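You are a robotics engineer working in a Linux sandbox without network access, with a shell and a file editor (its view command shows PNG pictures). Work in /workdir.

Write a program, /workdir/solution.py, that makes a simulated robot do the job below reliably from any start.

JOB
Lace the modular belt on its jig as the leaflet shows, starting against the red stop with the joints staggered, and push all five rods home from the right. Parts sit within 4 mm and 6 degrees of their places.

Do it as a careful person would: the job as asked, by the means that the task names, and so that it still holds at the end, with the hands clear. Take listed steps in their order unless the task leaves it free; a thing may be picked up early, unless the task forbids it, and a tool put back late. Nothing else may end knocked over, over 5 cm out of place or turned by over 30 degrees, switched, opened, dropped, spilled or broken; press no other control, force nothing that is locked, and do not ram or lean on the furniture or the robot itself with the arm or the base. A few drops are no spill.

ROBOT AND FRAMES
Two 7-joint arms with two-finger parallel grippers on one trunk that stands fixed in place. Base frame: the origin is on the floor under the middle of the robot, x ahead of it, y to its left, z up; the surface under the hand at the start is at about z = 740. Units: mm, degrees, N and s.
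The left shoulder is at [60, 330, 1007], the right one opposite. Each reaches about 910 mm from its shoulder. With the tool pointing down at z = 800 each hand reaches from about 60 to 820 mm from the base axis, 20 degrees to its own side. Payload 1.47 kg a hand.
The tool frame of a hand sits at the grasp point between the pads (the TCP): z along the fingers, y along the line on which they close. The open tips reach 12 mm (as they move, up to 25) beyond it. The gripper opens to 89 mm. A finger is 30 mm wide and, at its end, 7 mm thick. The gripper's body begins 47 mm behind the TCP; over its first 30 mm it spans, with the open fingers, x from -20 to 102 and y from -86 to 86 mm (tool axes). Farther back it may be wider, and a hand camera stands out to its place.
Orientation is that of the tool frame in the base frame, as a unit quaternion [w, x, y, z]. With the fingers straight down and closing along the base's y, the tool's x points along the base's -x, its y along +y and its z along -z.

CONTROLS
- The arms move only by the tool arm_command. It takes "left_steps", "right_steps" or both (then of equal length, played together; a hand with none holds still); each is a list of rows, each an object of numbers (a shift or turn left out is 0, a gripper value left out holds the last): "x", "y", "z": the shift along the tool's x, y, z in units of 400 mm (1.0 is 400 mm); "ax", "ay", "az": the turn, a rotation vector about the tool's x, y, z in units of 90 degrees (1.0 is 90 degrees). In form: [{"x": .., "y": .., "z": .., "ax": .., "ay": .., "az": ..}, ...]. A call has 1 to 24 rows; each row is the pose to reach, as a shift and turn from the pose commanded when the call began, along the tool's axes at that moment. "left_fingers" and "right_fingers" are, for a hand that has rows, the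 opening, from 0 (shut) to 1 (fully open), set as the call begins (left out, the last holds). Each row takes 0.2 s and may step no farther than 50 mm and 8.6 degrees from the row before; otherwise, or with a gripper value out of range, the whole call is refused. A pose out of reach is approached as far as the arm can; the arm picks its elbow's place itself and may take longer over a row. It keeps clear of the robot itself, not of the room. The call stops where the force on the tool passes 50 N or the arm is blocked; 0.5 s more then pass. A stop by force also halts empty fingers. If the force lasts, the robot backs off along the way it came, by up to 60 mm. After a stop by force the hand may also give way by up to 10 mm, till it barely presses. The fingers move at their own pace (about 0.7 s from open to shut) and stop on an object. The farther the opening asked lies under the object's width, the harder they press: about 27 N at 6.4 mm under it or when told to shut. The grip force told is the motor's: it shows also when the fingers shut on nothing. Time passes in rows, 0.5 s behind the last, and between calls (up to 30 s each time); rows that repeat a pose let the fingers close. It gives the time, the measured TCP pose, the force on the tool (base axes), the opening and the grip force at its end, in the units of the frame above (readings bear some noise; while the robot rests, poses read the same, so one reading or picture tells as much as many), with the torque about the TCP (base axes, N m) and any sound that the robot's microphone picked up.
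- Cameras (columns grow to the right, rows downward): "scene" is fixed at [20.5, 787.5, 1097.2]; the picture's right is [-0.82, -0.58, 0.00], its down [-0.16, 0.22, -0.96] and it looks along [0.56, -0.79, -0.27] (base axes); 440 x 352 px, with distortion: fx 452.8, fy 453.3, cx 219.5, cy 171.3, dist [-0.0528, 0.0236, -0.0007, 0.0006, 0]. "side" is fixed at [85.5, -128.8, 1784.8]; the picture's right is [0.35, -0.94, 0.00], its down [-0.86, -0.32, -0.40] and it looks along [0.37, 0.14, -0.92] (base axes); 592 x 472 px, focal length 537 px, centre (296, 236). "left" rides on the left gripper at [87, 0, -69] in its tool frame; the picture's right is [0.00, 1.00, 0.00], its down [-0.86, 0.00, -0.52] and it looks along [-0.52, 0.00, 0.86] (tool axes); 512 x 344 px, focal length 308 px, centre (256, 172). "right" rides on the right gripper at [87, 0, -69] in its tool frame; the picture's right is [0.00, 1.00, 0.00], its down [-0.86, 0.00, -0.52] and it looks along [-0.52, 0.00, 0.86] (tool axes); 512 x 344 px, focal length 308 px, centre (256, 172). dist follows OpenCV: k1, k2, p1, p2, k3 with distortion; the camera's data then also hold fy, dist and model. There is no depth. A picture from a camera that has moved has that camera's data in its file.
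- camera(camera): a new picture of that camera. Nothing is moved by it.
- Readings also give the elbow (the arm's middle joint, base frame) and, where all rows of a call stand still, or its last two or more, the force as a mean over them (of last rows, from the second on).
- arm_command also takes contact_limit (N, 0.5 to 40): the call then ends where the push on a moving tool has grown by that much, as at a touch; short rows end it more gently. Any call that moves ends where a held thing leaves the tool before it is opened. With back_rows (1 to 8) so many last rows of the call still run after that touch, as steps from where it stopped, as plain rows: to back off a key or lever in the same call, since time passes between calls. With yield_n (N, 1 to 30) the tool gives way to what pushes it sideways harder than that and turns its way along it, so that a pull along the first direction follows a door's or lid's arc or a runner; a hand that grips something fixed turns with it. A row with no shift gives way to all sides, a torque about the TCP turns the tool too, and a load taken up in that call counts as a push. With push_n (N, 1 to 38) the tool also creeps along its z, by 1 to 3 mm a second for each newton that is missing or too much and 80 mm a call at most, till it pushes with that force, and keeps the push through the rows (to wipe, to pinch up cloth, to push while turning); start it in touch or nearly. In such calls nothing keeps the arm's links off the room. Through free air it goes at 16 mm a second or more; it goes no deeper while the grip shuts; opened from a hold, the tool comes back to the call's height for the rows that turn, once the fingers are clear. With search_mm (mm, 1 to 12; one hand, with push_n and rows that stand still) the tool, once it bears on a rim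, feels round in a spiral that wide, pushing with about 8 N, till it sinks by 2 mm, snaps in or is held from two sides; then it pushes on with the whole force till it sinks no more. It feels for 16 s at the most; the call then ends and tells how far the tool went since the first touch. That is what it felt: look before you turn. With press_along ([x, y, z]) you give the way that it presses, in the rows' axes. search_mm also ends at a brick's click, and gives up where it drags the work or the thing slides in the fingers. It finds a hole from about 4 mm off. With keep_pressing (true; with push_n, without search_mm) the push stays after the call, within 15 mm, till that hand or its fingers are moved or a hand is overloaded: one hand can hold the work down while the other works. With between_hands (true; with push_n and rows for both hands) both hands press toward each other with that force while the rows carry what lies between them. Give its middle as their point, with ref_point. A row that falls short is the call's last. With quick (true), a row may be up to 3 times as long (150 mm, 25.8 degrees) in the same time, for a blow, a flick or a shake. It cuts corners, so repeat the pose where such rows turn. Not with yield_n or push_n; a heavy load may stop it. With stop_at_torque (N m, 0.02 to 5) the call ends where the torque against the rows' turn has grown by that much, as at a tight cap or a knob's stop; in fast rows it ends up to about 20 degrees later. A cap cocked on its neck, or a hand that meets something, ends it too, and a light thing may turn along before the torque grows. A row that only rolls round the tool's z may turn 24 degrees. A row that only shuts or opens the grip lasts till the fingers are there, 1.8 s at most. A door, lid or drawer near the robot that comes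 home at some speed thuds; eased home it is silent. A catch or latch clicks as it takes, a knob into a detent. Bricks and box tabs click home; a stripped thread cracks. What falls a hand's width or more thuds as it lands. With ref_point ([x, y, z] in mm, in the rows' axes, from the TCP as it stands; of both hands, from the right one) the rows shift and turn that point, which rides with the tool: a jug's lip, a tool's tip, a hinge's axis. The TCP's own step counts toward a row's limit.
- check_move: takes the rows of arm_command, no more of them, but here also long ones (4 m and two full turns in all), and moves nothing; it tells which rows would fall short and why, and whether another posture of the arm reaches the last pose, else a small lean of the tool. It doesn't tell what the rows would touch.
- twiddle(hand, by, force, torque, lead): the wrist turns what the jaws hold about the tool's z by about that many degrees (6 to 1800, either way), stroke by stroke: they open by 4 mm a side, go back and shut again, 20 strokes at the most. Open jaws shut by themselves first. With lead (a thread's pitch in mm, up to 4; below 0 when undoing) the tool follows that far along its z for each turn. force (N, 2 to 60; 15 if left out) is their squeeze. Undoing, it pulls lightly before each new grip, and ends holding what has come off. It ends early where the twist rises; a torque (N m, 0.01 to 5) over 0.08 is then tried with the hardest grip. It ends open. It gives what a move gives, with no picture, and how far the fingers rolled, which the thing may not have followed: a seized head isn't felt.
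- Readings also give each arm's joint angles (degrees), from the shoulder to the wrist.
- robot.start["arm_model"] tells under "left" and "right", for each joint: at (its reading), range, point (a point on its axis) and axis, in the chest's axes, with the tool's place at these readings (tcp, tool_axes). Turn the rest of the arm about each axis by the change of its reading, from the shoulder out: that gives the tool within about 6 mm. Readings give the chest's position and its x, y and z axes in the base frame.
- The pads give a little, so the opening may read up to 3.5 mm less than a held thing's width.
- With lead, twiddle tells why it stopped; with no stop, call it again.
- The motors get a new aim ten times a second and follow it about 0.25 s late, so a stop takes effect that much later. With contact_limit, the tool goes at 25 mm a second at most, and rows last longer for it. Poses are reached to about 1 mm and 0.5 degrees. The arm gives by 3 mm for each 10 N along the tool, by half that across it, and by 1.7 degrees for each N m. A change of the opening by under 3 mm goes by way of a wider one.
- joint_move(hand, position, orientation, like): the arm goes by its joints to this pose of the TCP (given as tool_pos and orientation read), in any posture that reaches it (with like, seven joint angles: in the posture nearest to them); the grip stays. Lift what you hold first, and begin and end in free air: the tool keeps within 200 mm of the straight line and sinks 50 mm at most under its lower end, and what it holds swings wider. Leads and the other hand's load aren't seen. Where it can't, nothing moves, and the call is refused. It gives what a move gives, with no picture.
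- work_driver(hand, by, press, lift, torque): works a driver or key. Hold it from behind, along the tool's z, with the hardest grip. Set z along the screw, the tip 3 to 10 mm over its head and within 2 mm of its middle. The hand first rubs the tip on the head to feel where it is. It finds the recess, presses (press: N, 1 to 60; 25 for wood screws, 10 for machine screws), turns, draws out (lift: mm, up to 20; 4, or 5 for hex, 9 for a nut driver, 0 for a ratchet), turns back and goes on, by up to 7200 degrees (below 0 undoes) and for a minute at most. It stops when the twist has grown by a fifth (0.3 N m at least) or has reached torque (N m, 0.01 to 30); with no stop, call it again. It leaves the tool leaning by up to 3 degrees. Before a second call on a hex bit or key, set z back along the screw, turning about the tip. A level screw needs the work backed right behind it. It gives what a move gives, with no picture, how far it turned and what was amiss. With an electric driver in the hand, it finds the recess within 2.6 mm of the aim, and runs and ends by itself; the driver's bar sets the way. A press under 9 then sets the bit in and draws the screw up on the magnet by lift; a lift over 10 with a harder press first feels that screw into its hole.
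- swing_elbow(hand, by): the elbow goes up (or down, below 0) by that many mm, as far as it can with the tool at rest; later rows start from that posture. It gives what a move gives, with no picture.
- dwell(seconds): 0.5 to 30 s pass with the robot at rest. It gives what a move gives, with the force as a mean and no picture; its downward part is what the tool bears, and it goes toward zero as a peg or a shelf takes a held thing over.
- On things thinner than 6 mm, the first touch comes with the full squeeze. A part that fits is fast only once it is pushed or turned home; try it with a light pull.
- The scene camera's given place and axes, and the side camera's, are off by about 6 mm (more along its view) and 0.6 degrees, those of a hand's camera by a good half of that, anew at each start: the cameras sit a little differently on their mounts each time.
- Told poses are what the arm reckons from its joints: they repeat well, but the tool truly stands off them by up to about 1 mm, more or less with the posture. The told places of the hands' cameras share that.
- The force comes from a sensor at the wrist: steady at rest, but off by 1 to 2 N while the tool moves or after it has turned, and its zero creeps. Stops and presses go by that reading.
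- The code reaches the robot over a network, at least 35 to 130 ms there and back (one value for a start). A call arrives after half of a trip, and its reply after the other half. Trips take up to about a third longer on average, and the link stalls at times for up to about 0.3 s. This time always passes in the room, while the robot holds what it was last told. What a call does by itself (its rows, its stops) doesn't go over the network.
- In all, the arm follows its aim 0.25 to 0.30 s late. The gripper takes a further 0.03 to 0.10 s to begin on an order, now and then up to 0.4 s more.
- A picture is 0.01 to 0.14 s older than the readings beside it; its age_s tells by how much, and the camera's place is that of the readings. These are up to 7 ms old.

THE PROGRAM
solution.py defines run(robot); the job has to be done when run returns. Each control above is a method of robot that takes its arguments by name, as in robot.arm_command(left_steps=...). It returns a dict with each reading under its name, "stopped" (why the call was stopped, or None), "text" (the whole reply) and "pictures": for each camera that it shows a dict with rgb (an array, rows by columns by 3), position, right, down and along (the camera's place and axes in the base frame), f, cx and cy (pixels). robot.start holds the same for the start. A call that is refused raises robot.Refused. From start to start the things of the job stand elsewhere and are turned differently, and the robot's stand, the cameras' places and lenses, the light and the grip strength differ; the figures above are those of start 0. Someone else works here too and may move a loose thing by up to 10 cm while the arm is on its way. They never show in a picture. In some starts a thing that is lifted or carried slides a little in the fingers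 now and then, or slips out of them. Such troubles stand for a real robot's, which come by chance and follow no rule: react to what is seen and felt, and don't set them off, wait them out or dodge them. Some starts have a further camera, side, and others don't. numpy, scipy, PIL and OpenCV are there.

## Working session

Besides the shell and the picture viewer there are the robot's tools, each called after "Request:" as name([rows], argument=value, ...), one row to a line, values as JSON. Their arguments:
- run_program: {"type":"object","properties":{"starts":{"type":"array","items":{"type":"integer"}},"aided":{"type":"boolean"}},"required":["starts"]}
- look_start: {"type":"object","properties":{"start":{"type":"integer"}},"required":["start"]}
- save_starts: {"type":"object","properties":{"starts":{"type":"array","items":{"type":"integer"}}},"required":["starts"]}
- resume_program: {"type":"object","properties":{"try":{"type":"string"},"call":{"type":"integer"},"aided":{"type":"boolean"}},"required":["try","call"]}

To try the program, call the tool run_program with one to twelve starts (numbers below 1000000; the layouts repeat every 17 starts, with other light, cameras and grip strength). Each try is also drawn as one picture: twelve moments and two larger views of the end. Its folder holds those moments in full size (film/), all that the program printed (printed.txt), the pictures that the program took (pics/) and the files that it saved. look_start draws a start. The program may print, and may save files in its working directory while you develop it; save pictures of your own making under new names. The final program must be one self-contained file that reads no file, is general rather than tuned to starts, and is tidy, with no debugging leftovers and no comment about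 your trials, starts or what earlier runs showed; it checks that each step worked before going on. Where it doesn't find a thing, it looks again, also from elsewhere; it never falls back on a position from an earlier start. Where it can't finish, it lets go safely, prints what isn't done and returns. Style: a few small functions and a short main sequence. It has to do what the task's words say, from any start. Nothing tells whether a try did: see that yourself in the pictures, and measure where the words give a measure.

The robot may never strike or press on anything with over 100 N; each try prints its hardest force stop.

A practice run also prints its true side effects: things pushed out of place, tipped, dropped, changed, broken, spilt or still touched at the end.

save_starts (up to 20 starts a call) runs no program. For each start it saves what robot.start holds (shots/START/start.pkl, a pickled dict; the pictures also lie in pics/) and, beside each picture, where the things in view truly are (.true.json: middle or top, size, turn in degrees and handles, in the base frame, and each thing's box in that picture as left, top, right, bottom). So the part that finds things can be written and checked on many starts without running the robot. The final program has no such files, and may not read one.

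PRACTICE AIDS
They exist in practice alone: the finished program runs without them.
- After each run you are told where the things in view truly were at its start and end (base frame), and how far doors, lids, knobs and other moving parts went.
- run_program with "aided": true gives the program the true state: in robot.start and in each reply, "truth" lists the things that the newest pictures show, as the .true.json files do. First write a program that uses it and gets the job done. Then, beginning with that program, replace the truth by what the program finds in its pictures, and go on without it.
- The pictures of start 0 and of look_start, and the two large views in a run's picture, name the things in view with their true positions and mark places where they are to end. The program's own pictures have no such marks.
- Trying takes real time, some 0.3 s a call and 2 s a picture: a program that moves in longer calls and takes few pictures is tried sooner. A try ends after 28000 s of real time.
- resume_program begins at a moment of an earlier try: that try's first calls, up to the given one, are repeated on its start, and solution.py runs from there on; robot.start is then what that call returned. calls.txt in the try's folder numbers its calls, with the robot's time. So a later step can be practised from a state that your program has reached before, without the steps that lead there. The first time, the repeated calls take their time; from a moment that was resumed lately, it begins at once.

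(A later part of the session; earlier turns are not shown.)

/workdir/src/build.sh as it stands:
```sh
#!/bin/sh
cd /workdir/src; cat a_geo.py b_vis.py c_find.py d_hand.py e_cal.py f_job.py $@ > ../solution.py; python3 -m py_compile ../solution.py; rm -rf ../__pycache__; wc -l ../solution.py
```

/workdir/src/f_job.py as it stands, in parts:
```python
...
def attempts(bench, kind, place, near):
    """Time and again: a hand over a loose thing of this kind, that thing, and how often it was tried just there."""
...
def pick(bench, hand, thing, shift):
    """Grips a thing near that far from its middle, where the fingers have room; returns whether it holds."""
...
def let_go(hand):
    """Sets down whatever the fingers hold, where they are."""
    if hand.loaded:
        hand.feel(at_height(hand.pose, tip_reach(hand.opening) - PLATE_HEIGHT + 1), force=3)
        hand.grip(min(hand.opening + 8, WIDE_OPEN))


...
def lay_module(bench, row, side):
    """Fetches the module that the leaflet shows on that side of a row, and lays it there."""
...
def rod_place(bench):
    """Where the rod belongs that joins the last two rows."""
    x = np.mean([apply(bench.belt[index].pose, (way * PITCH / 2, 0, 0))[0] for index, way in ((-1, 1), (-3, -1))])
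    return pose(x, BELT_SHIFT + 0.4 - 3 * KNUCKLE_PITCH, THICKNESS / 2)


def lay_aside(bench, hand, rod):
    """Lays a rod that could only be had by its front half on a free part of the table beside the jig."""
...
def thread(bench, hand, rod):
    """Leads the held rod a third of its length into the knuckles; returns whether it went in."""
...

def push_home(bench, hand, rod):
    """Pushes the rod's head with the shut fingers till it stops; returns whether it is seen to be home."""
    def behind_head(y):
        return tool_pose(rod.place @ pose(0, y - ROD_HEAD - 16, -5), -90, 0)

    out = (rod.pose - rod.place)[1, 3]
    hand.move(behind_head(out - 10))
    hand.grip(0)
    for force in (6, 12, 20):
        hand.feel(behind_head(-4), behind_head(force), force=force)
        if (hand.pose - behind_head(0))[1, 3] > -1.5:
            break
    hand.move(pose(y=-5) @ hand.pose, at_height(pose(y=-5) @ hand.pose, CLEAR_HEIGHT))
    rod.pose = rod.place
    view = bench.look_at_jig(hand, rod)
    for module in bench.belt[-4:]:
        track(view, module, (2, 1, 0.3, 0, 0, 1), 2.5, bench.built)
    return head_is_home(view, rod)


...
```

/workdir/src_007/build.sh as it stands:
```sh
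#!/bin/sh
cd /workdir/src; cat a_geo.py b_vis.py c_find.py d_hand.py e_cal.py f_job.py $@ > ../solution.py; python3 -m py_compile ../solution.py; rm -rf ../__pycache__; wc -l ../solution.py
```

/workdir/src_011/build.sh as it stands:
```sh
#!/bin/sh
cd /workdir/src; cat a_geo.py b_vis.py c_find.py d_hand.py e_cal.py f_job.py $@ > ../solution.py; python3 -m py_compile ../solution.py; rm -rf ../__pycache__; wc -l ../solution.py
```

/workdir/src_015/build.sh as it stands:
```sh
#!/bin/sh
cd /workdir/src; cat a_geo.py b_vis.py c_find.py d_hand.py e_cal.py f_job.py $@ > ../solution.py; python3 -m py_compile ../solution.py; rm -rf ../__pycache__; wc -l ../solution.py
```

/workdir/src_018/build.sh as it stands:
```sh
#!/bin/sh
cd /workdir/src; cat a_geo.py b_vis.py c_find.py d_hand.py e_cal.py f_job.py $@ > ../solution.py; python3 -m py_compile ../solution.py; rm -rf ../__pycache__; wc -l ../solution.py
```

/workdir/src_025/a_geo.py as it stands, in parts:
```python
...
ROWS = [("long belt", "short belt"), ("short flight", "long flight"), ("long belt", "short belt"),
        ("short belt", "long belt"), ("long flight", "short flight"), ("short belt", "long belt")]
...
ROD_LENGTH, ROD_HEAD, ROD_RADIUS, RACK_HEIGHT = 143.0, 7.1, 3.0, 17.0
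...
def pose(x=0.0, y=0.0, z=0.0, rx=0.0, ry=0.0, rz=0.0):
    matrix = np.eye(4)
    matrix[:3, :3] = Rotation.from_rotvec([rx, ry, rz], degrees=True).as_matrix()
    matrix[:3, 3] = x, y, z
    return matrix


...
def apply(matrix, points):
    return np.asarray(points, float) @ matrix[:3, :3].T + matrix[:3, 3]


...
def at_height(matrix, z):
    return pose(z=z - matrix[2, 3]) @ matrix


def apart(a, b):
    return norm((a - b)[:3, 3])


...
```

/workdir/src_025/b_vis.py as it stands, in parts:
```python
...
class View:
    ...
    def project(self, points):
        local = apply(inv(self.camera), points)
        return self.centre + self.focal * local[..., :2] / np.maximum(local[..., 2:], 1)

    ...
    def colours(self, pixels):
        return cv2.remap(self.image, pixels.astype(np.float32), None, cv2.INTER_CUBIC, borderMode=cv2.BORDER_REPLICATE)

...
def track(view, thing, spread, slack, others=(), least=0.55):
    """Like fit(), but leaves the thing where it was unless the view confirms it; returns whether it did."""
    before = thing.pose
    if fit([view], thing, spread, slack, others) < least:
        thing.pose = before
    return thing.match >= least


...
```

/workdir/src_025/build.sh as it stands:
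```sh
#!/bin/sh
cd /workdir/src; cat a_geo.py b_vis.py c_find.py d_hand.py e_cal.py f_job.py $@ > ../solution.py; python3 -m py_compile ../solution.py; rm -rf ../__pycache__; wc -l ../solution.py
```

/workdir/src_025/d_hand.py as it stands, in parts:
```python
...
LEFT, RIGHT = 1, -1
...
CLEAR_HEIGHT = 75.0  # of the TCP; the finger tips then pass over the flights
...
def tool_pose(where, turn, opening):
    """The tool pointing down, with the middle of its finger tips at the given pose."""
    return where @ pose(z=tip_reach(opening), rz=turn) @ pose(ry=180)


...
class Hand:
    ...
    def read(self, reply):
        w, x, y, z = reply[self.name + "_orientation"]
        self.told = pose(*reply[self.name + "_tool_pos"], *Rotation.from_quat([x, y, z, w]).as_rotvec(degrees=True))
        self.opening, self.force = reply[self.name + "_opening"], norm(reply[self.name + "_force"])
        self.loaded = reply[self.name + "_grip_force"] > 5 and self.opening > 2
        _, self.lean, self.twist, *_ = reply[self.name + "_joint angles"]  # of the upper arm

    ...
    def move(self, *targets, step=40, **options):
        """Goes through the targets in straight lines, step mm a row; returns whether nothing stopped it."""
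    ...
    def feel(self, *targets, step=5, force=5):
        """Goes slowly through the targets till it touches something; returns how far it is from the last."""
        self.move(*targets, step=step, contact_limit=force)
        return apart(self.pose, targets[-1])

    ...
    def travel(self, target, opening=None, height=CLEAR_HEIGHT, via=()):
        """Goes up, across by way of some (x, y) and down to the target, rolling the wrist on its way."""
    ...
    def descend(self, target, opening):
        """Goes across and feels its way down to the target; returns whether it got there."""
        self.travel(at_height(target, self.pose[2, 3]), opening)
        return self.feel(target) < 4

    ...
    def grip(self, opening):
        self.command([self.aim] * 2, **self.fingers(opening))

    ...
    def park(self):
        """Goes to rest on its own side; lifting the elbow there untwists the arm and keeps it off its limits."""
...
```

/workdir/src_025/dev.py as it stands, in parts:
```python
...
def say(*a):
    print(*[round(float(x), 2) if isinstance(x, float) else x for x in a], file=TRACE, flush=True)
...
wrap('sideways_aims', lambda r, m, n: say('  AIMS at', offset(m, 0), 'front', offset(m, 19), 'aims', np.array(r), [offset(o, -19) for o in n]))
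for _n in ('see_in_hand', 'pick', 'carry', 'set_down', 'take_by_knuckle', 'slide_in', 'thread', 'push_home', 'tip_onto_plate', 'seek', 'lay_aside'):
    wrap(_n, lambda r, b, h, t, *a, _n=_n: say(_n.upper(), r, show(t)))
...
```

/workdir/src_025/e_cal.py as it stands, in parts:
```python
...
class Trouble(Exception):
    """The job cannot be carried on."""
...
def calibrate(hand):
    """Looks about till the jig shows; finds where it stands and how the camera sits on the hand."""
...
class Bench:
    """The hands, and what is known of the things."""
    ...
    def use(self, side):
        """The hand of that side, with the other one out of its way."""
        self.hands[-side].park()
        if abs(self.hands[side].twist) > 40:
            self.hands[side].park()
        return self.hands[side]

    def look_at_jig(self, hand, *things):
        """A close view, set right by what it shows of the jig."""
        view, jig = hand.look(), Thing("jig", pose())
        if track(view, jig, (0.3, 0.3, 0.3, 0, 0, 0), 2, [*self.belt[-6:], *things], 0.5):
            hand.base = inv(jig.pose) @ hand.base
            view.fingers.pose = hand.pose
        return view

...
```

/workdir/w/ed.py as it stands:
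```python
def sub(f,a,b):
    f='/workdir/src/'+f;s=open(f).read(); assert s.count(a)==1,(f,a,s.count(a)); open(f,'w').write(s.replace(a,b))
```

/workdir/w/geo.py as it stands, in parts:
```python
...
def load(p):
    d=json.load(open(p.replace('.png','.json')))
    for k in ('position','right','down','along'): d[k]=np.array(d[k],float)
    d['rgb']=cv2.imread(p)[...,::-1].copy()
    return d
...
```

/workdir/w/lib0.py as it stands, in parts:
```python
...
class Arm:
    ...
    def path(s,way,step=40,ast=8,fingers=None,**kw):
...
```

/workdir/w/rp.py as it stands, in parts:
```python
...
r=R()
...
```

View /workdir/w/m.png

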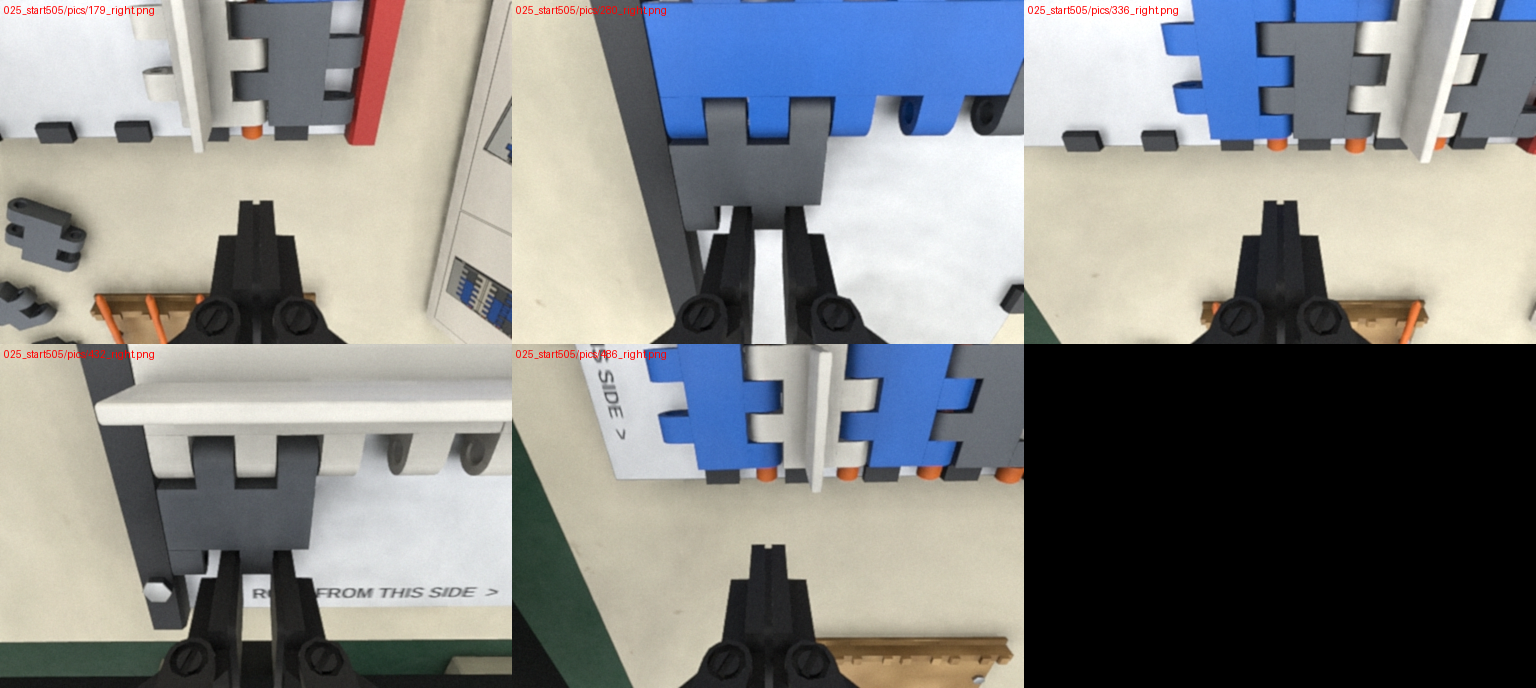

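```bash
cd /workdir && cat > w/heads.py <<'EOF'
import sys, glob, os, json
import numpy as np
from PIL import Image, ImageDraw
# pictures after push_home: right camera, looking along +y, at the usual height
out=[]
for d in sys.argv[1:]:
    for f in sorted(glob.glob(d+'/pics/*_right.json')):
        j=json.load(open(f))
        j=j.get('camera',j) if isinstance(j.get('camera'),dict) else j
        p=np.array(j['position']); a=np.array(j['along'])
        im=Image.open(f[:-5]+'.png').convert('RGB')
        px=np.array(im)[215:230,250:262].mean()
        if a[1]>0.4 and px<70: out.append((f,im)); print(f,p)
W,H=400*3,50*3
m=Image.new('RGB',(W,H*len(out)))
for i,(f,im) in enumerate(out):
    c=im.crop((112,112,512,162)).resize((W,H),Image.BICUBIC); ImageDraw.Draw(c).text((4,4),f[5:],fill=(255,0,0)); m.paste(c,(0,H*i))
m.save('w/m.png')
EOF
python3 w/heads.py runs/025_start505 runs/025_start509
```

```text
Traceback (most recent call last):
AttributeError: '_idat' object has no attribute 'fileno'

During handling of the above exception, another exception occurred:

Traceback (most recent call last):
  File "/workdir/w/heads.py", line 18, in <module>
    m.save('w/m.png')
    ~~~~~~^^^^^^^^^^^
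ValueError: cannot write empty image
```

View /workdir/w/m.png

```bash
cd /workdir && cat runs/025_start505/pics/247_right.json | head -60 | tr -d '\n ' ; echo; ls runs/025_start505/pics/*.json | wc -l; python3 -c "
from PIL import Image; import numpy as np
print(np.array(Image.open('runs/025_start505/pics/247_right.png').convert('RGB'))[215:230,250:262].mean())"
```

```text
{"position":[554.5,-87.5,878.4],"right":[1.0,0.0025,-0.0025],"down":[0.0035,-0.8552,0.5182],"along":[-0.0008,-0.5182,-0.8552],"f":307.6,"cx":256.0,"cy":172.0,"age_s":0.036}
110
37.2962962962963
```

```bash
cd /workdir && sed -i 's/a\[1\]>0.4/a[1]<-0.4/' w/heads.py && python3 w/heads.py runs/025_start505 runs/025_start509
```

```text
runs/025_start505/pics/170_right.json [590.8 -87.2 876.8]
runs/025_start505/pics/179_right.json [595.7 -31.2 910.1]
runs/025_start505/pics/247_right.json [554.5 -87.5 878.4]
runs/025_start505/pics/256_right.json [557.7 -31.  911. ]
runs/025_start505/pics/327_right.json [519.6 -87.6 878.8]
runs/025_start505/pics/336_right.json [517.2 -28.5 912.8]
runs/025_start505/pics/402_right.json [479.1 -88.3 878.2]
runs/025_start505/pics/409_right.json [478.9 -32.2 911.7]
runs/025_start505/pics/478_right.json [441.9 -87.3 878.4]
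runs/025_start505/pics/486_right.json [444.1 -32.7 911.5]
runs/025_start509/pics/154_right.json [592.5 -86.6 879. ]
runs/025_start509/pics/164_right.json [595.8 -30.1 909.8]
runs/025_start509/pics/233_right.json [555.6 -87.  878.3]
runs/025_start509/pics/241_right.json [554.7 -31.6 912.1]
runs/025_start509/pics/314_right.json [518.1 -87.6 878.1]
runs/025_start509/pics/321_right.json [517.7 -32.  911.9]
runs/025_start509/pics/393_right.json [480.  -87.  878.4]
runs/025_start509/pics/401_right.json [480.3 -31.  910.8]
runs/025_start509/pics/468_right.json [441.6 -87.4 878.3]
runs/025_start509/pics/475_right.json [442.6 -32.1 912.3]
```

View /workdir/w/m.png

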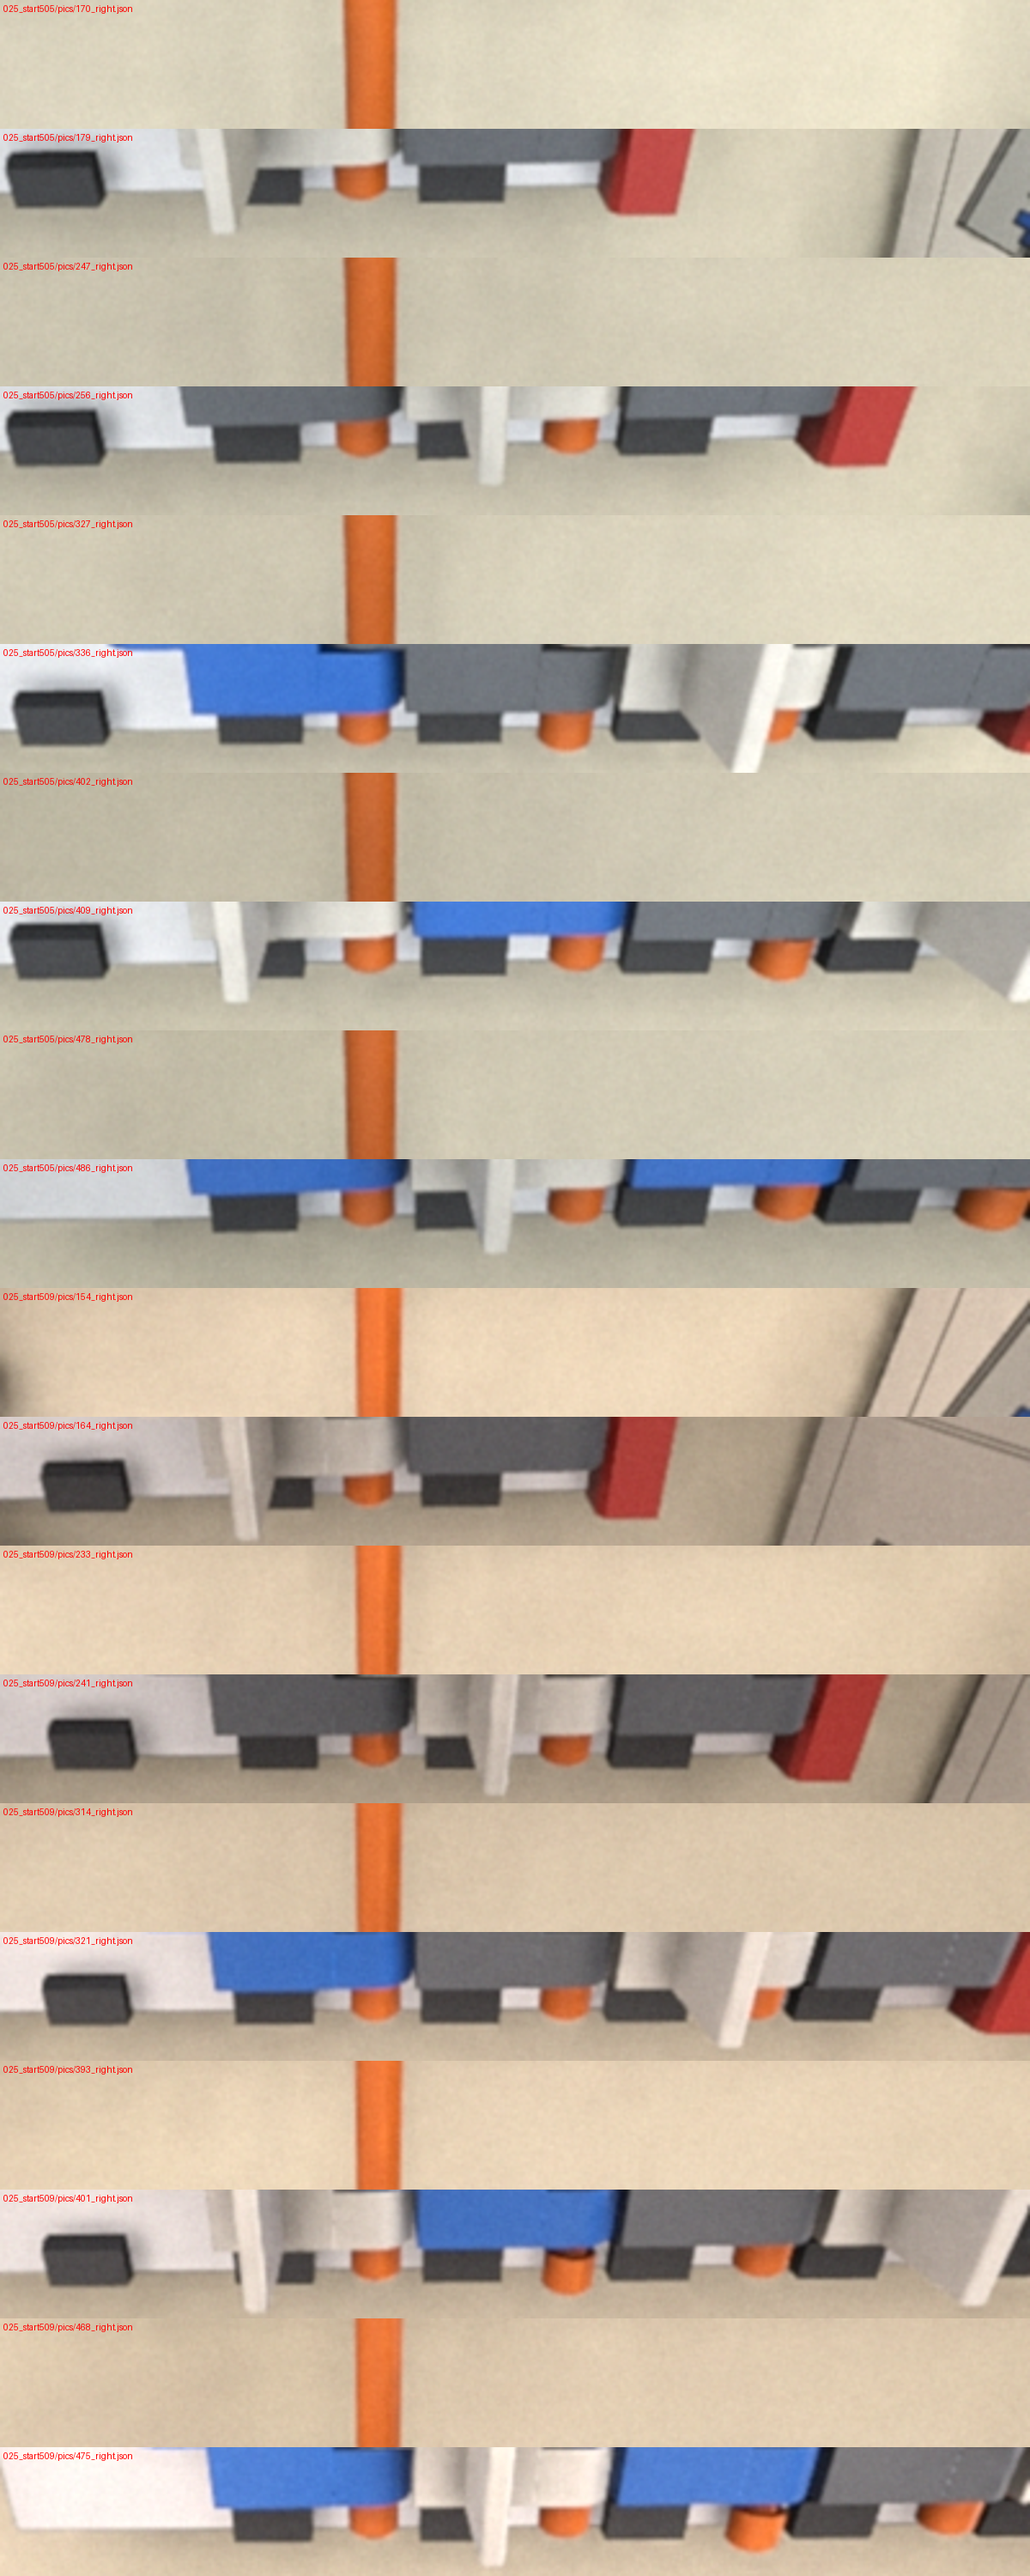

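```bash
cd /workdir && cat > w/between.py <<'EOF'
import sys, glob, os
from PIL import Image, ImageDraw
d,a,b=sys.argv[1],int(sys.argv[2]),int(sys.argv[3])
fs=[f for f in sorted(glob.glob(d+'/pics/*.png')) if a<=int(os.path.basename(f)[:3])<=b]
W,H=384,258; C=5
m=Image.new('RGB',(W*C,H*((len(fs)+C-1)//C)))
for i,f in enumerate(fs):
    p=Image.open(f).convert('RGB').resize((W,H)); ImageDraw.Draw(p).text((4,4),os.path.basename(f),fill=(255,0,0)); m.paste(p,(W*(i%C),H*(i//C)))
m.save('w/m.png')
EOF
python3 w/between.py runs/025_start509 321 401; grep -h -i -o 'click[^|]*\|sound[^|]*' runs/024_*/trace.txt | cut -c1-80 | sort | uniq -c | sort -rn | head; grep push_home runs/024_start307/trace.txt | cut -c1-260 | head -12
```

```text
  #129 push_home 236.8 r [591.0, -221.0, 796.4] F [0.0, -0.2, 0.0] o 18.0
  #130 push_home 238.1 r [591.0, -220.8, 796.4] F [-0.2, 0.0, 0.1] o 0.0
  #131 push_home 240.0 r [591.0, -200.3, 796.6] F [0.1, 0.9, -0.1] o 0.0 stopped in row 7 (right hand): the force on the tool changed by as much as was asked; the commanded pose now l
  #132 push_home 245.2 r [592.4, -113.6, 795.6] F [-0.3, -0.9, 0.5] o 0.0 stopped in row 22 (right hand): the force on the tool changed by as much as was asked; the commanded pose now 
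  #133 push_home 246.7 r [593.1, -117.9, 844.5] F [-0.4, 0.3, 0.3] o 0.0
  #134 push_home camera right
  #199 push_home 361.0 r [553.1, -220.5, 795.1] F [0.0, -0.1, 0.1] o 18.0
  #200 push_home 362.2 r [553.1, -220.3, 795.1] F [0.3, 0.0, -0.1] o 0.0
  #201 push_home 367.9 r [553.9, -113.5, 794.6] F [-0.1, -1.1, 0.1] o 0.0 stopped in row 24 (right hand): the force on the tool changed by as much as was asked; the commanded pose now 
  #202 push_home 369.3 r [554.1, -118.4, 843.5] F [0.0, 0.1, 0.0] o 0.0
  #203 push_home camera right
  #272 push_home 485.6 r [515.9, -221.5, 795.6] F [-0.1, 0.2, 0.0] o 18.0
```

View /workdir/w/m.png

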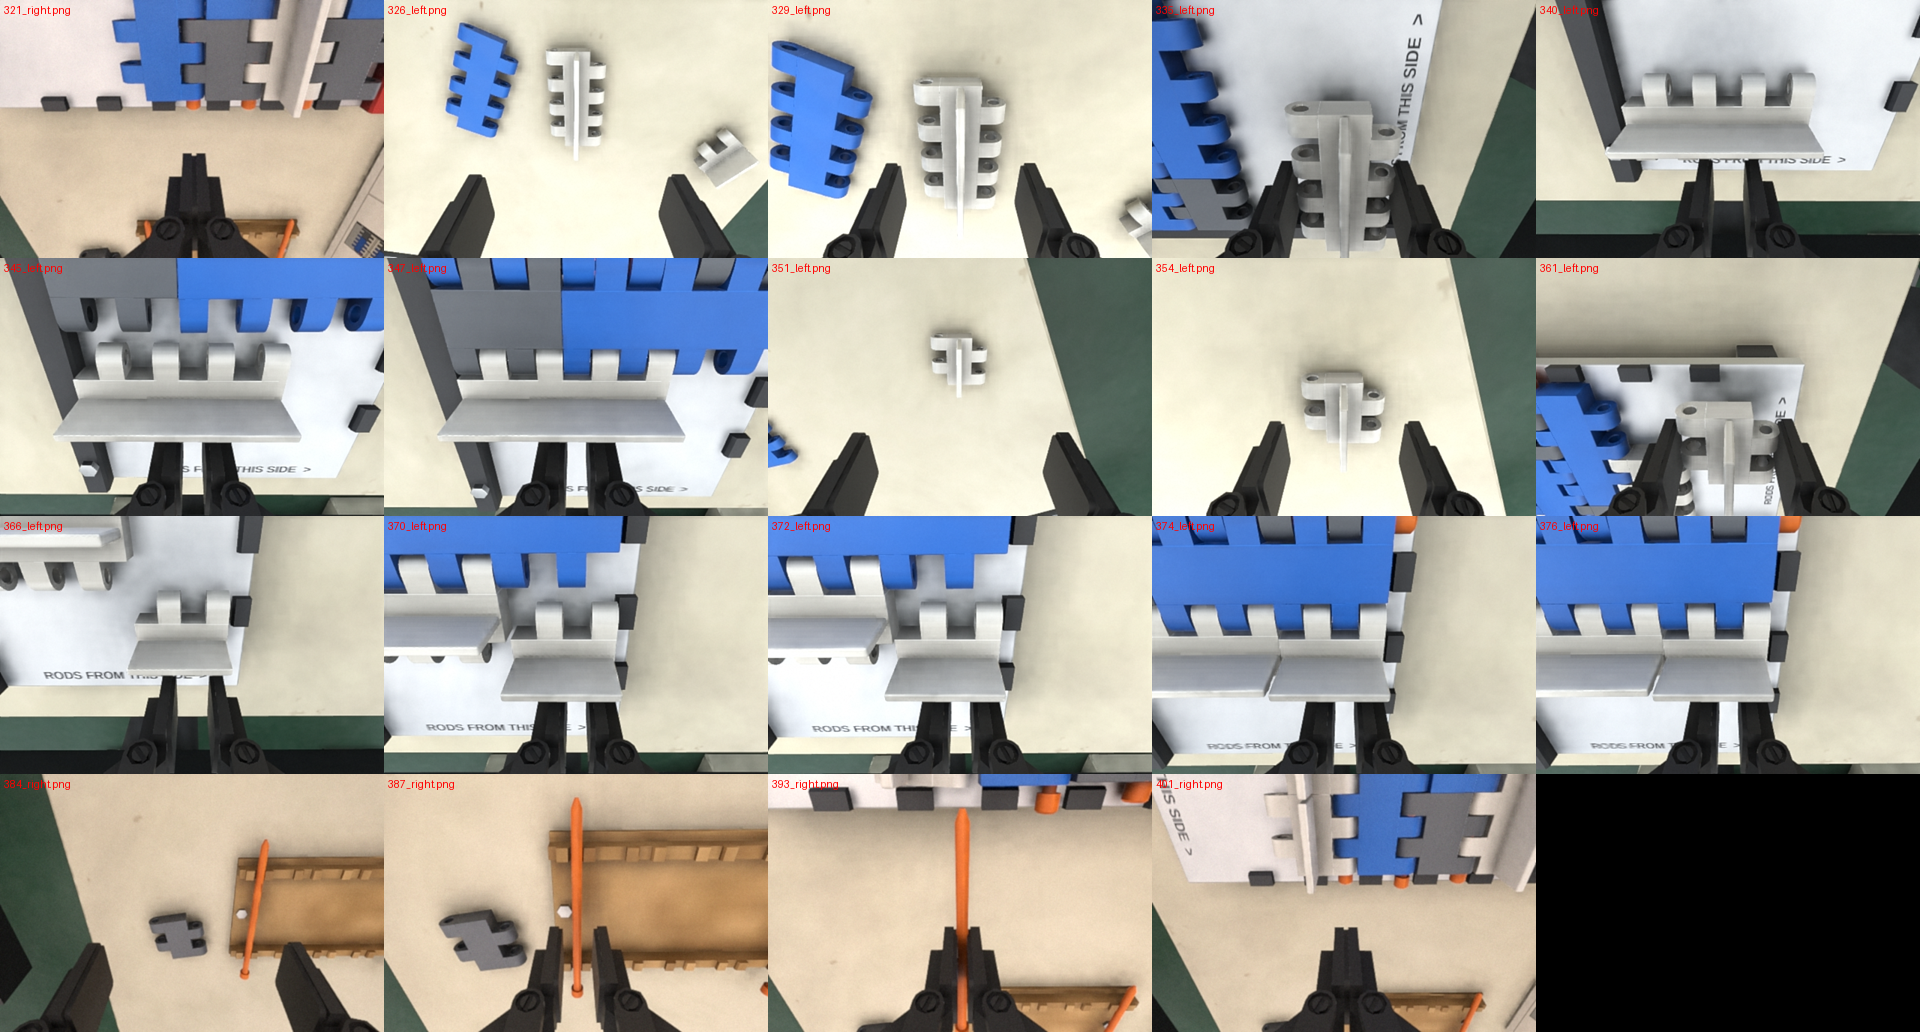

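```bash
cd /workdir && ls w | tr '\n' ' '; echo; cat w/replay.py 2>/dev/null | head -60; grep -n "def orange" -A8 src/*.py; grep -n "def colours" -A8 src/*.py; nproc; cat build.sh
```

```text
allv.pkl ba.py between.py c1.py c2.py c3.py cal.pkl calx.py core.py crop.py d1.py d2.py d3.py e1.py e2.py e3.py ed.py ev.sh ext.py fing.py g.json geo.py heads.py jt.py last_right.py lay.png leaf.png lib0.py lm.py m.png mk.py mon.py mv.py oldrod.py ov.py ov.txt ov2.py pm.py pv.py r1.py r2.py r3.py rodv.pkl rp.py seq.py side0.png side1.png side2.png sl.py st.py t1.py t10.py t2.py t2_new.pkl t2_old.pkl t3.py t4.py t5.py t6.py t7.py t8.py t9.py tr.py tr.sh v.pkl vis0.py z.png 
src/c_find.py:171:def orange(colours, depth=1.5):
src/c_find.py-172-    """Where the colours are a rod's; where their red is overexposed, they need a yellow of that depth."""
src/c_find.py-173-    red, green, blue = np.moveaxis(colours, -1, 0) + 8
src/c_find.py-174-    return (red > 1.6 * green) & (green > 1.25 * blue) | (red > 235) & (green > depth * blue)
src/c_find.py-175-
src/c_find.py-176-
src/c_find.py-177-def strips(points):
src/c_find.py-178-    """The frames (y along them) of the narrow strips that hold most of some points on a level plane."""
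src/c_find.py-179-    for _ in range(5):
src/b_vis.py:52:    def colours(self, pixels):
src/b_vis.py-53-        return cv2.remap(self.image, pixels.astype(np.float32), None, cv2.INTER_CUBIC, borderMode=cv2.BORDER_REPLICATE)
src/b_vis.py-54-
src/b_vis.py-55-    def cast(self, pixels, things):
src/b_vis.py-56-        """Distance and surface normal of what each pixel's ray meets first."""
src/b_vis.py-57-        rays, depth, normal = self.rays(pixels), np.full(len(pixels), 1e4), np.zeros((len(pixels), 3))
src/b_vis.py-58-        for thing in things:
src/b_vis.py-59-            eye, local = apply(inv(thing.pose), self.camera[:3, 3]), rays @ thing.pose[:3, :3]
src/b_vis.py-60-            for solid, (normals, offsets) in zip(thing.shape.solids, thing.shape.planes):
2cat: build.sh: No such file or directory
```

```bash
cd /workdir && cat w/rp.py; cat src/build.sh; cat w/ed.py; diff <(sed '/^import pickle, time/,$d' runs/024_start307/solution.py) solution.py | head -60; grep -n "orange(" src/*.py
```

```text
# replay a log through the present (or the run's own) program: rp.py rundir [own]
import sys,glob,pickle,io
d=glob.glob(f'/workdir/runs/{sys.argv[1]}')[0];st,L=pickle.load(open(d+'/log.pkl','rb'))
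class End(BaseException): pass
class R:
    start=st;n=0;stop=10**9
    class Refused(Exception): pass
    def __getattr__(s,k):
        def f(**a):
            if s.n>=min(len(L),s.stop): raise End
            if (k=='camera')!=(L[s.n][0]=='camera'):
                if k!='camera': return s.last
                while L[s.n][0]!='camera': s.n+=1
            s.n+=1
            if k!='camera': s.last=L[s.n-1][2]
            return L[s.n-1][2]
        return f
G={'REPLAY':1,'TRACE':open('/workdir/w/trace.txt','w')}
exec(open(d+'/solution.py' if 'own' in sys.argv else '/workdir/solution.py').read(),G)
r=R()
if __name__=='__main__':
    try: G['run'](r)
    except End: print('end at',r.n)
#!/bin/sh
cd /workdir/src; cat a_geo.py b_vis.py c_find.py d_hand.py e_cal.py f_job.py $@ > ../solution.py; python3 -m py_compile ../solution.py; rm -rf ../__pycache__; wc -l ../solution.py
def sub(f,a,b):
    f='/workdir/src/'+f;s=open(f).read(); assert s.count(a)==1,(f,a,s.count(a)); open(f,'w').write(s.replace(a,b))
882a883,895
> def look_about(bench, kind, lookouts):
>     """The loose things of this kind; while none is known, it uses up one lookout after another."""
>     while not any(thing.kind == kind for thing in bench.loose):
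>         if not lookouts:
>             raise Trouble(f"no {kind} is to be seen")
>         (x, y, z), side = lookouts.pop(0)
>         hand = bench.use(side)
>         hand.travel(tool_pose(pose(x, y * side, z), 90 * side, WIDE_OPEN), WIDE_OPEN)
>         view = hand.look()
>         bench.note(view, kind, view.on_plane(view.centre[None], -PLATE_HEIGHT)[0], 280)
>     return [thing for thing in bench.loose if thing.kind == kind]
> 
> 
888,911c901,916
<     lookouts = itertools.product(LOOKOUTS, (RIGHT, LEFT) if kind == "rod" else (LEFT, RIGHT))
<     for _ in range(4 * len(LOOKOUTS)):
<         known = [thing for thing in bench.loose if thing.kind == kind]
<         if known:
<             thing = min(known, key=lambda thing: norm(thing.middle - near))
<             bench.loose.remove(thing)
<             _, y, z = thing.middle
<             hand = bench.use(RIGHT if kind == "rod" or y < (-HALF_LANE if z > 0 else 0) else LEFT)
<             new = bench.note(hover(hand, thing), kind, thing.middle, 130)
<             for seen in new:
<                 if apart(seen.pose, thing.pose) < 20:
<                     return hand, seen
<             if begun and not new:
<                 if kind != "rod" and track(hand.view, thing, FREE, 4, bench.built, 0.72):
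<                     bench.loose.append(thing)
<                     return hand, thing
<                 begun, near = seek(bench, hand, thing), thing.middle
<         else:
<             for (x, y, z), side in itertools.islice(lookouts, 1):
<                 hand = bench.use(side)
<                 hand.travel(tool_pose(pose(x, y * side, z), 90 * side, WIDE_OPEN), WIDE_OPEN)
<                 view = hand.look()
<                 bench.note(view, kind, view.on_plane(view.centre[None], -PLATE_HEIGHT)[0], 280)
<     raise Trouble(f"no {kind} is to be seen")
---
>     lookouts = list(itertools.product(LOOKOUTS, (RIGHT, LEFT) if kind == "rod" else (LEFT, RIGHT)))
>     for _ in range(20):
>         thing = min(look_about(bench, kind, lookouts), key=lambda thing: norm(thing.middle - near))
>         bench.loose.remove(thing)
>         _, y, z = thing.middle
>         hand = bench.use(RIGHT if kind == "rod" or y < (-HALF_LANE if z > 0 else 0) else LEFT)
>         new = bench.note(hover(hand, thing), kind, thing.middle, 130)
>         for seen in new:
>             if apart(seen.pose, thing.pose) < 20:
>                 return hand, seen
>         if begun and not new:
>             if kind != "rod" and track(hand.view, thing, FREE, 4, bench.built, 0.72):
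>                 bench.loose.append(thing)
>                 return hand, thing
>             begun, near = seek(bench, hand, thing), thing.middle
>     raise Trouble(f"no {kind} is to be seen clearly")
1100c1105
<         if not track(bench.look_at_jig(hand, module), module, FLAT, 4, bench.built, 0.62):
---
>         if not track(bench.look_at_jig(hand, module), module, FLAT, 4, bench.built, 0.5):
src/c_find.py:171:def orange(colours, depth=1.5):
src/c_find.py:211:    return max((list(rods_in(view, orange(view.image, depth) & bright)) for depth in (1.6, 1.8, 1.45, 2)), key=len)
src/f_job.py:410:    seen = orange(view.colours(np.array([head + across, beyond + across]))).any(1)
```

```bash
cd /workdir/w && cat > hd.py <<'EOF'
import sys, pickle, numpy as np
sys.argv.append('own')
import rp
G=rp.G; out=[]
old=G['head_is_home']
def hook(view, rod):
    outs=np.arange(-6,30,0.2)
    tops=view.project(G['apply'](rod.place,[(0,-G['ROD_HEAD']-o,5) for o in outs]))
    cols=view.colours(tops[:,None]+np.outer(np.arange(-5,6),(1,0)))
    out.append(cols)
    return old(view,rod)
G['head_is_home']=hook
try: G['run'](rp.r)
except rp.End: print('end',rp.r.n)
pickle.dump(out,open(f'hd_{sys.argv[1]}.pkl','wb'))
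EOF
ls ../runs/024_*/log.pkl ../runs/016_*/log.pkl | wc -l
time (ls ../runs | grep '^024' | OMP_NUM_THREADS=1 OPENBLAS_NUM_THREADS=1 timeout 570 xargs -P2 -n1 python3 hd.py); ls hd_*
```

```text
24
hd_024_start103.pkl
hd_024_start116.pkl
hd_024_start120.pkl
hd_024_start134.pkl
hd_024_start307.pkl
hd_024_start312.pkl
hd_024_start316.pkl
hd_024_start328.pkl
hd_024_start356.pkl
hd_024_start360.pkl
hd_024_start386.pkl
hd_024_start389.pkl
real	8m31.828s
user	16m2.708s
sys	0m4.258s
```

```bash
cd /workdir/w && cat > hd2.py <<'EOF'
import glob,pickle,numpy as np
np.set_printoptions(precision=1,suppress=True,linewidth=200)
def orange(colours, depth=1.5):
    red, green, blue = np.moveaxis(colours, -1, 0) + 8
    return (red > 1.6 * green) & (green > 1.25 * blue) | (red > 235) & (green > depth * blue)
outs=np.arange(-6,30,0.2)
for f in sorted(glob.glob('hd_024*.pkl')):
    a=[];b=[];pk=[];bg=[]
    for c in pickle.load(open(f,'rb')):
        s=orange(c).any(1); a.append(outs[s].max())
        w=(c[...,0]-c[...,2])[:,2:-2].mean(1)
        lo=np.median(w); b.append(outs[w>(w.max()+lo)/2].max()); pk.append(w.max()); bg.append(lo)
    print(f[7:-4],np.array(a),np.array(b),np.array(pk).round(),np.array(bg).round())
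EOF
python3 hd2.py
```

```text
start103 [ 0.  -0.2  0.   0.2  0.4] [0.  0.  0.  0.2 0.6] [185. 175. 197. 176. 169.] [57. 58. 59. 55. 58.]
start116 [ 0.2 -0.2  0.   0.6  0.2] [0.2 0.  0.4 0.8 0.6] [146. 132. 147. 138. 134.] [29. 28. 28. 28. 29.]
start120 [ 0.   0.2 -0.2  0.2  0.2] [0.2 0.4 0.  0.2 0.6] [149. 127. 158. 131. 153.] [34. 30. 34. 31. 35.]
start134 [ 0.   0.  -0.4  0.   0.2] [0.4 0.2 0.  0.2 0.6] [172. 143. 164. 168. 148.] [26. 25. 26. 26. 25.]
start307 [-0.2 -0.4 -0.2 -0.2  0. ] [0.2 0.2 0.2 0.2 0.4] [162. 139. 161. 142. 137.] [19. 16. 18. 17. 17.]
start312 [ 0.2 -0.2  0.4  0.4  0. ] [0.2 0.  0.4 0.4 0. ] [169. 164. 168. 166. 149.] [47. 50. 46. 46. 45.]
start316 [-0.2 -0.4 -0.4  0.   0. ] [0.2 0.2 0.  0.4 0.4] [166. 153. 159. 160. 140.] [24. 23. 23. 24. 23.]
start328 [ 0.  -0.2 -0.4 -0.2  0. ] [0.2 0.  0.  0.2 0.4] [153. 153. 159. 133. 135.] [25. 25. 26. 22. 24.]
start356 [ 0.   0.  -0.6 -0.6 -0.4] [ 0.2  0.4 -0.2 -0.2 -0.2] [182. 180. 168. 167. 172.] [13. 10.  1.  0.  0.]
start360 [ 0.   0.  -0.4  0.2 -0.2] [ 0.4  0.4 -0.2  0.4  0. ] [129. 122. 152. 120. 117.] [14. 14. 16. 14. 15.]
start386 [0.4 0.2 0.2 0.2 0.2] [0.4 0.6 0.4 0.4 0.4] [157. 143. 170. 158. 142.] [33. 33. 38. 36. 36.]
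start389 [0.4 0.4 0.4 0.2 0.4] [0.2 0.4 0.6 0.2 0.6] [182. 162. 162. 166. 157.] [47. 46. 45. 48. 47.]
```

```bash
cd /workdir/w && python3 - <<'EOF'
f='/workdir/src/f_job.py'; s=open(f).read()
i=s.index('def push_home(')
s=s[:i]+'''def behind_head(rod, out):
    """The tool's pose in which the fingers touch the head of a rod that is that far from home."""
    return tool_pose(rod.place @ pose(0, -out - ROD_HEAD - 16, -5), -90, 0)


def push_home(hand, rod):
    """Pushes the rod's head with the shut fingers till it stops, and backs off."""
    for force in (6, 12, 20):
        hand.feel(behind_head(rod, 4), behind_head(rod, -force), force=force)
        if hand.pose[1, 3] > behind_head(rod, 1.5)[1, 3]:
            break
    hand.move(pose(y=-5) @ hand.pose)


def stands_out(bench, hand, rod):
    """Looks how far a threaded rod is from home, by the end of its head."""
    hand.travel(at_height(behind_head(rod, 5), CLEAR_HEIGHT))
    view, outs = bench.look_at_jig(hand, *bench.belt, *bench.rods), np.arange(-5, 30, 0.2)
    tops = view.project(apply(rod.place, [(0, -ROD_HEAD - out, 5) for out in outs]))
    seen = orange(view.colours(tops[:, None] + np.outer(np.arange(-5, 6), (1, 0)))).any(1)
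    return max(outs[seen], default=outs[-1])


def see_home(bench, hand, rods):
    """Pushes again those of the rods that stand out, till all of them are seen to be home."""
    for play in (0.9, 1.1, 1.3, 1.5, 1.9):
        outs = {rod: stands_out(bench, hand, rod) for rod in rods}
        if max(outs.values()) < play:
            return
        for rod, out in outs.items():
            if out > play and hand.descend(behind_head(rod, out + 6), 0):
                push_home(hand, rod)
    raise Trouble("a rod does not go home")


def lace(bench):
    """Fetches a rod and pushes it home through the last two rows, from the right."""
    place = rod_place(bench)
    for hand, rod, misses in attempts(bench, "rod", place, place[:3, 3]):
        if not pick(bench, hand, rod, (0, 0, 45, -24, 78, -45)[misses % 6]):
            continue
        if apart(hand.pose, rod.pose) > 0.55 * ROD_LENGTH:
            lay_aside(bench, hand, rod)
        elif thread(bench, hand, rod):
            break
    hand.move(behind_head(rod, (place - rod.pose)[1, 3] + 10))
    hand.grip(0)
    push_home(hand, rod)
    rod.pose = place
    bench.loose.remove(rod)
    bench.rods.append(rod)
    see_home(bench, hand, [rod])
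    for module in bench.belt[-4:]:
        track(hand.view, module, (2, 1, 0.3, 0, 0, 1), 2.5, bench.built)


def run(robot):
    bench = Bench(robot)
    try:
        for side in (RIGHT, LEFT):
            calibrate(bench.use(side))
        for row in range(len(ROWS)):
            for side in (LEFT, RIGHT):
                lay_module(bench, row, side)
            if row > 0:
                lace(bench)
        see_home(bench, bench.use(RIGHT), bench.rods[::-1])
    except (Trouble, robot.Refused) as trouble:
        print(f"Not done: {trouble}; {len(bench.belt)} of 12 modules are laid, {len(bench.rods)} of 5 rods threaded.")
    for hand in bench.hands.values():
        let_go(hand)
        hand.park()
'''
open(f,'w').write(s)
from ed import sub
sub('dev.py',"'thread', 'push_home', ","'thread', 'stands_out', ")
open('/workdir/src/short.py','w').write('''

_push, _see = push_home, see_home
SHORT = {}
def push_home(hand, rod):
    if rod in SHORT:
        return _push(hand, rod)
    SHORT[rod] = (2, 25, 8, 50, 4)[len(SHORT)]
    hand.feel(behind_head(rod, SHORT[rod]), force=12)
    hand.move(pose(y=-5) @ hand.pose)
    say('LEFT SHORT', SHORT[rod])
def see_home(bench, hand, rods):
    if len(rods) == 1 and SHORT[rods[0]] < 10:
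        stands_out(bench, hand, rods[0])
    else:
        _see(bench, hand, rods)
''')
EOF
cd ../src && ./build.sh dev.py short.py
```

```text
1354 ../solution.py
```

Request:
run_program(starts=[505,509])

```text
start 505: the program ran to its end; ended at 704 s after 404 calls; force stops 0; side effects: none; picture: runs/026_start505/film.png
truly, at the start (base frame, mm): long belt module middle [712.0, 300.0, 747.0], turned -90.0 degrees; short belt module middle [390.0, -358.0, 747.0], turned -69.0 degrees; short flight module middle [373.0, 328.0, 760.0], turned -89.0 degrees; long flight module middle [636.0, 160.0, 760.0], turned -90.0 degrees; long belt module middle [553.0, 139.0, 747.0], turned -94.0 degrees; short belt module middle [378.0, -274.0, 747.0], turned -68.0 degrees; short belt module middle [439.0, -191.0, 747.0], turned -117.0 degrees; long belt module middle [449.0, 298.0, 747.0], turned -90.0 degrees; long flight module middle [550.0, 313.0, 760.0], turned -66.0 degrees; short flight module middle [355.0, 230.0, 760.0], turned -81.0 degrees; short belt module middle [390.0, 145.0, 747.0], turned -129.0 degrees; long belt module middle [476.0, 175.0, 747.0], turned -82.0 degrees; hinge rod middle [466.0, -321.0, 757.0], turned 180.0 degrees; hinge rod middle [506.0, -321.0, 757.0], turned 180.0 degrees; hinge rod middle [546.0, -321.0, 757.0], turned 180.0 degrees; hinge rod middle [586.0, -321.0, 757.0], turned 180.0 degrees
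truly, at the end (base frame, mm): long belt module middle [712.0, 300.0, 747.0], turned -90.0 degrees; short belt module middle [390.0, -358.0, 747.0], turned -69.0 degrees; short flight module middle [460.0, -69.0, 790.0], turned -89.0 degrees; long flight module middle [573.0, -43.0, 790.0], turned -90.0 degrees; long belt module middle [610.0, 4.0, 777.0], turned -90.0 degrees; short belt module middle [496.0, 28.0, 777.0], turned -89.0 degrees; short belt module middle [535.0, -67.0, 777.0], turned -89.0 degrees; long belt module middle [497.0, -44.0, 777.0], turned -89.0 degrees; long flight module middle [458.0, 3.0, 790.0], turned -89.0 degrees; short flight module middle [572.0, 29.0, 790.0], turned -90.0 degrees; short belt module middle [610.0, -68.0, 777.0], turned -90.0 degrees; long belt module middle [534.0, 5.0, 777.0], turned -89.0 degrees; hinge rod middle [479.0, -76.0, 777.0], turned -179.0 degrees; hinge rod middle [516.0, -30.0, 777.0], turned -179.0 degrees; hinge rod middle [554.0, -23.0, 777.0], turned -179.0 degrees; hinge rod middle [591.0, -24.0, 777.0], turned -180.0 degrees
Not done: a rod does not go home; 10 of 12 modules are laid, 4 of 5 rods threaded.

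start 509: the program ran to its end; ended at 653 s after 399 calls; force stops 0; side effects: none; picture: runs/026_start509/film.png
truly, at the start (base frame, mm): long belt module middle [645.0, 312.0, 747.0], turned -100.0 degrees; short belt module middle [396.0, -347.0, 747.0], turned -81.0 degrees; short flight module middle [386.0, 332.0, 760.0], turned -116.0 degrees; long flight module middle [639.0, 162.0, 760.0], turned -120.0 degrees; long belt module middle [538.0, 143.0, 747.0], turned -85.0 degrees; short belt module middle [490.0, -160.0, 747.0], turned -94.0 degrees; short belt module middle [405.0, -154.0, 747.0], turned -55.0 degrees; long belt module middle [466.0, 283.0, 747.0], turned -92.0 degrees; long flight module middle [556.0, 305.0, 760.0], turned -76.0 degrees; short flight module middle [382.0, 247.0, 760.0], turned -100.0 degrees; short belt module middle [377.0, 118.0, 747.0], turned -81.0 degrees; long belt module middle [450.0, 122.0, 747.0], turned -93.0 degrees; hinge rod middle [466.0, -321.0, 757.0], turned 180.0 degrees; hinge rod middle [506.0, -321.0, 757.0], turned 180.0 degrees; hinge rod middle [546.0, -321.0, 757.0], turned 180.0 degrees; hinge rod middle [586.0, -321.0, 757.0], turned 180.0 degrees
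truly, at the end (base frame, mm): long belt module middle [645.0, 312.0, 747.0], turned -100.0 degrees; short belt module middle [396.0, -347.0, 747.0], turned -81.0 degrees; short flight module middle [460.0, -69.0, 790.0], turned -90.0 degrees; long flight module middle [572.0, -43.0, 790.0], turned -89.0 degrees; long belt module middle [609.0, 4.0, 777.0], turned -90.0 degrees; short belt module middle [535.0, -68.0, 777.0], turned -89.0 degrees; short belt module middle [496.0, 28.0, 777.0], turned -89.0 degrees; long belt module middle [497.0, -45.0, 777.0], turned -89.0 degrees; long flight module middle [459.0, 3.0, 790.0], turned -89.0 degrees; short flight module middle [571.0, 28.0, 790.0], turned -89.0 degrees; short belt module middle [610.0, -68.0, 777.0], turned -90.0 degrees; long belt module middle [534.0, 4.0, 777.0], turned -89.0 degrees; hinge rod middle [479.0, -79.0, 777.0], turned -179.0 degrees; hinge rod middle [516.0, -32.0, 777.0], turned -179.0 degrees; hinge rod middle [553.0, -24.0, 777.0], turned -179.0 degrees; hinge rod middle [591.0, -24.0, 777.0], turned -179.0 degrees
Not done: a rod does not go home; 10 of 12 modules are laid, 4 of 5 rods threaded.
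```

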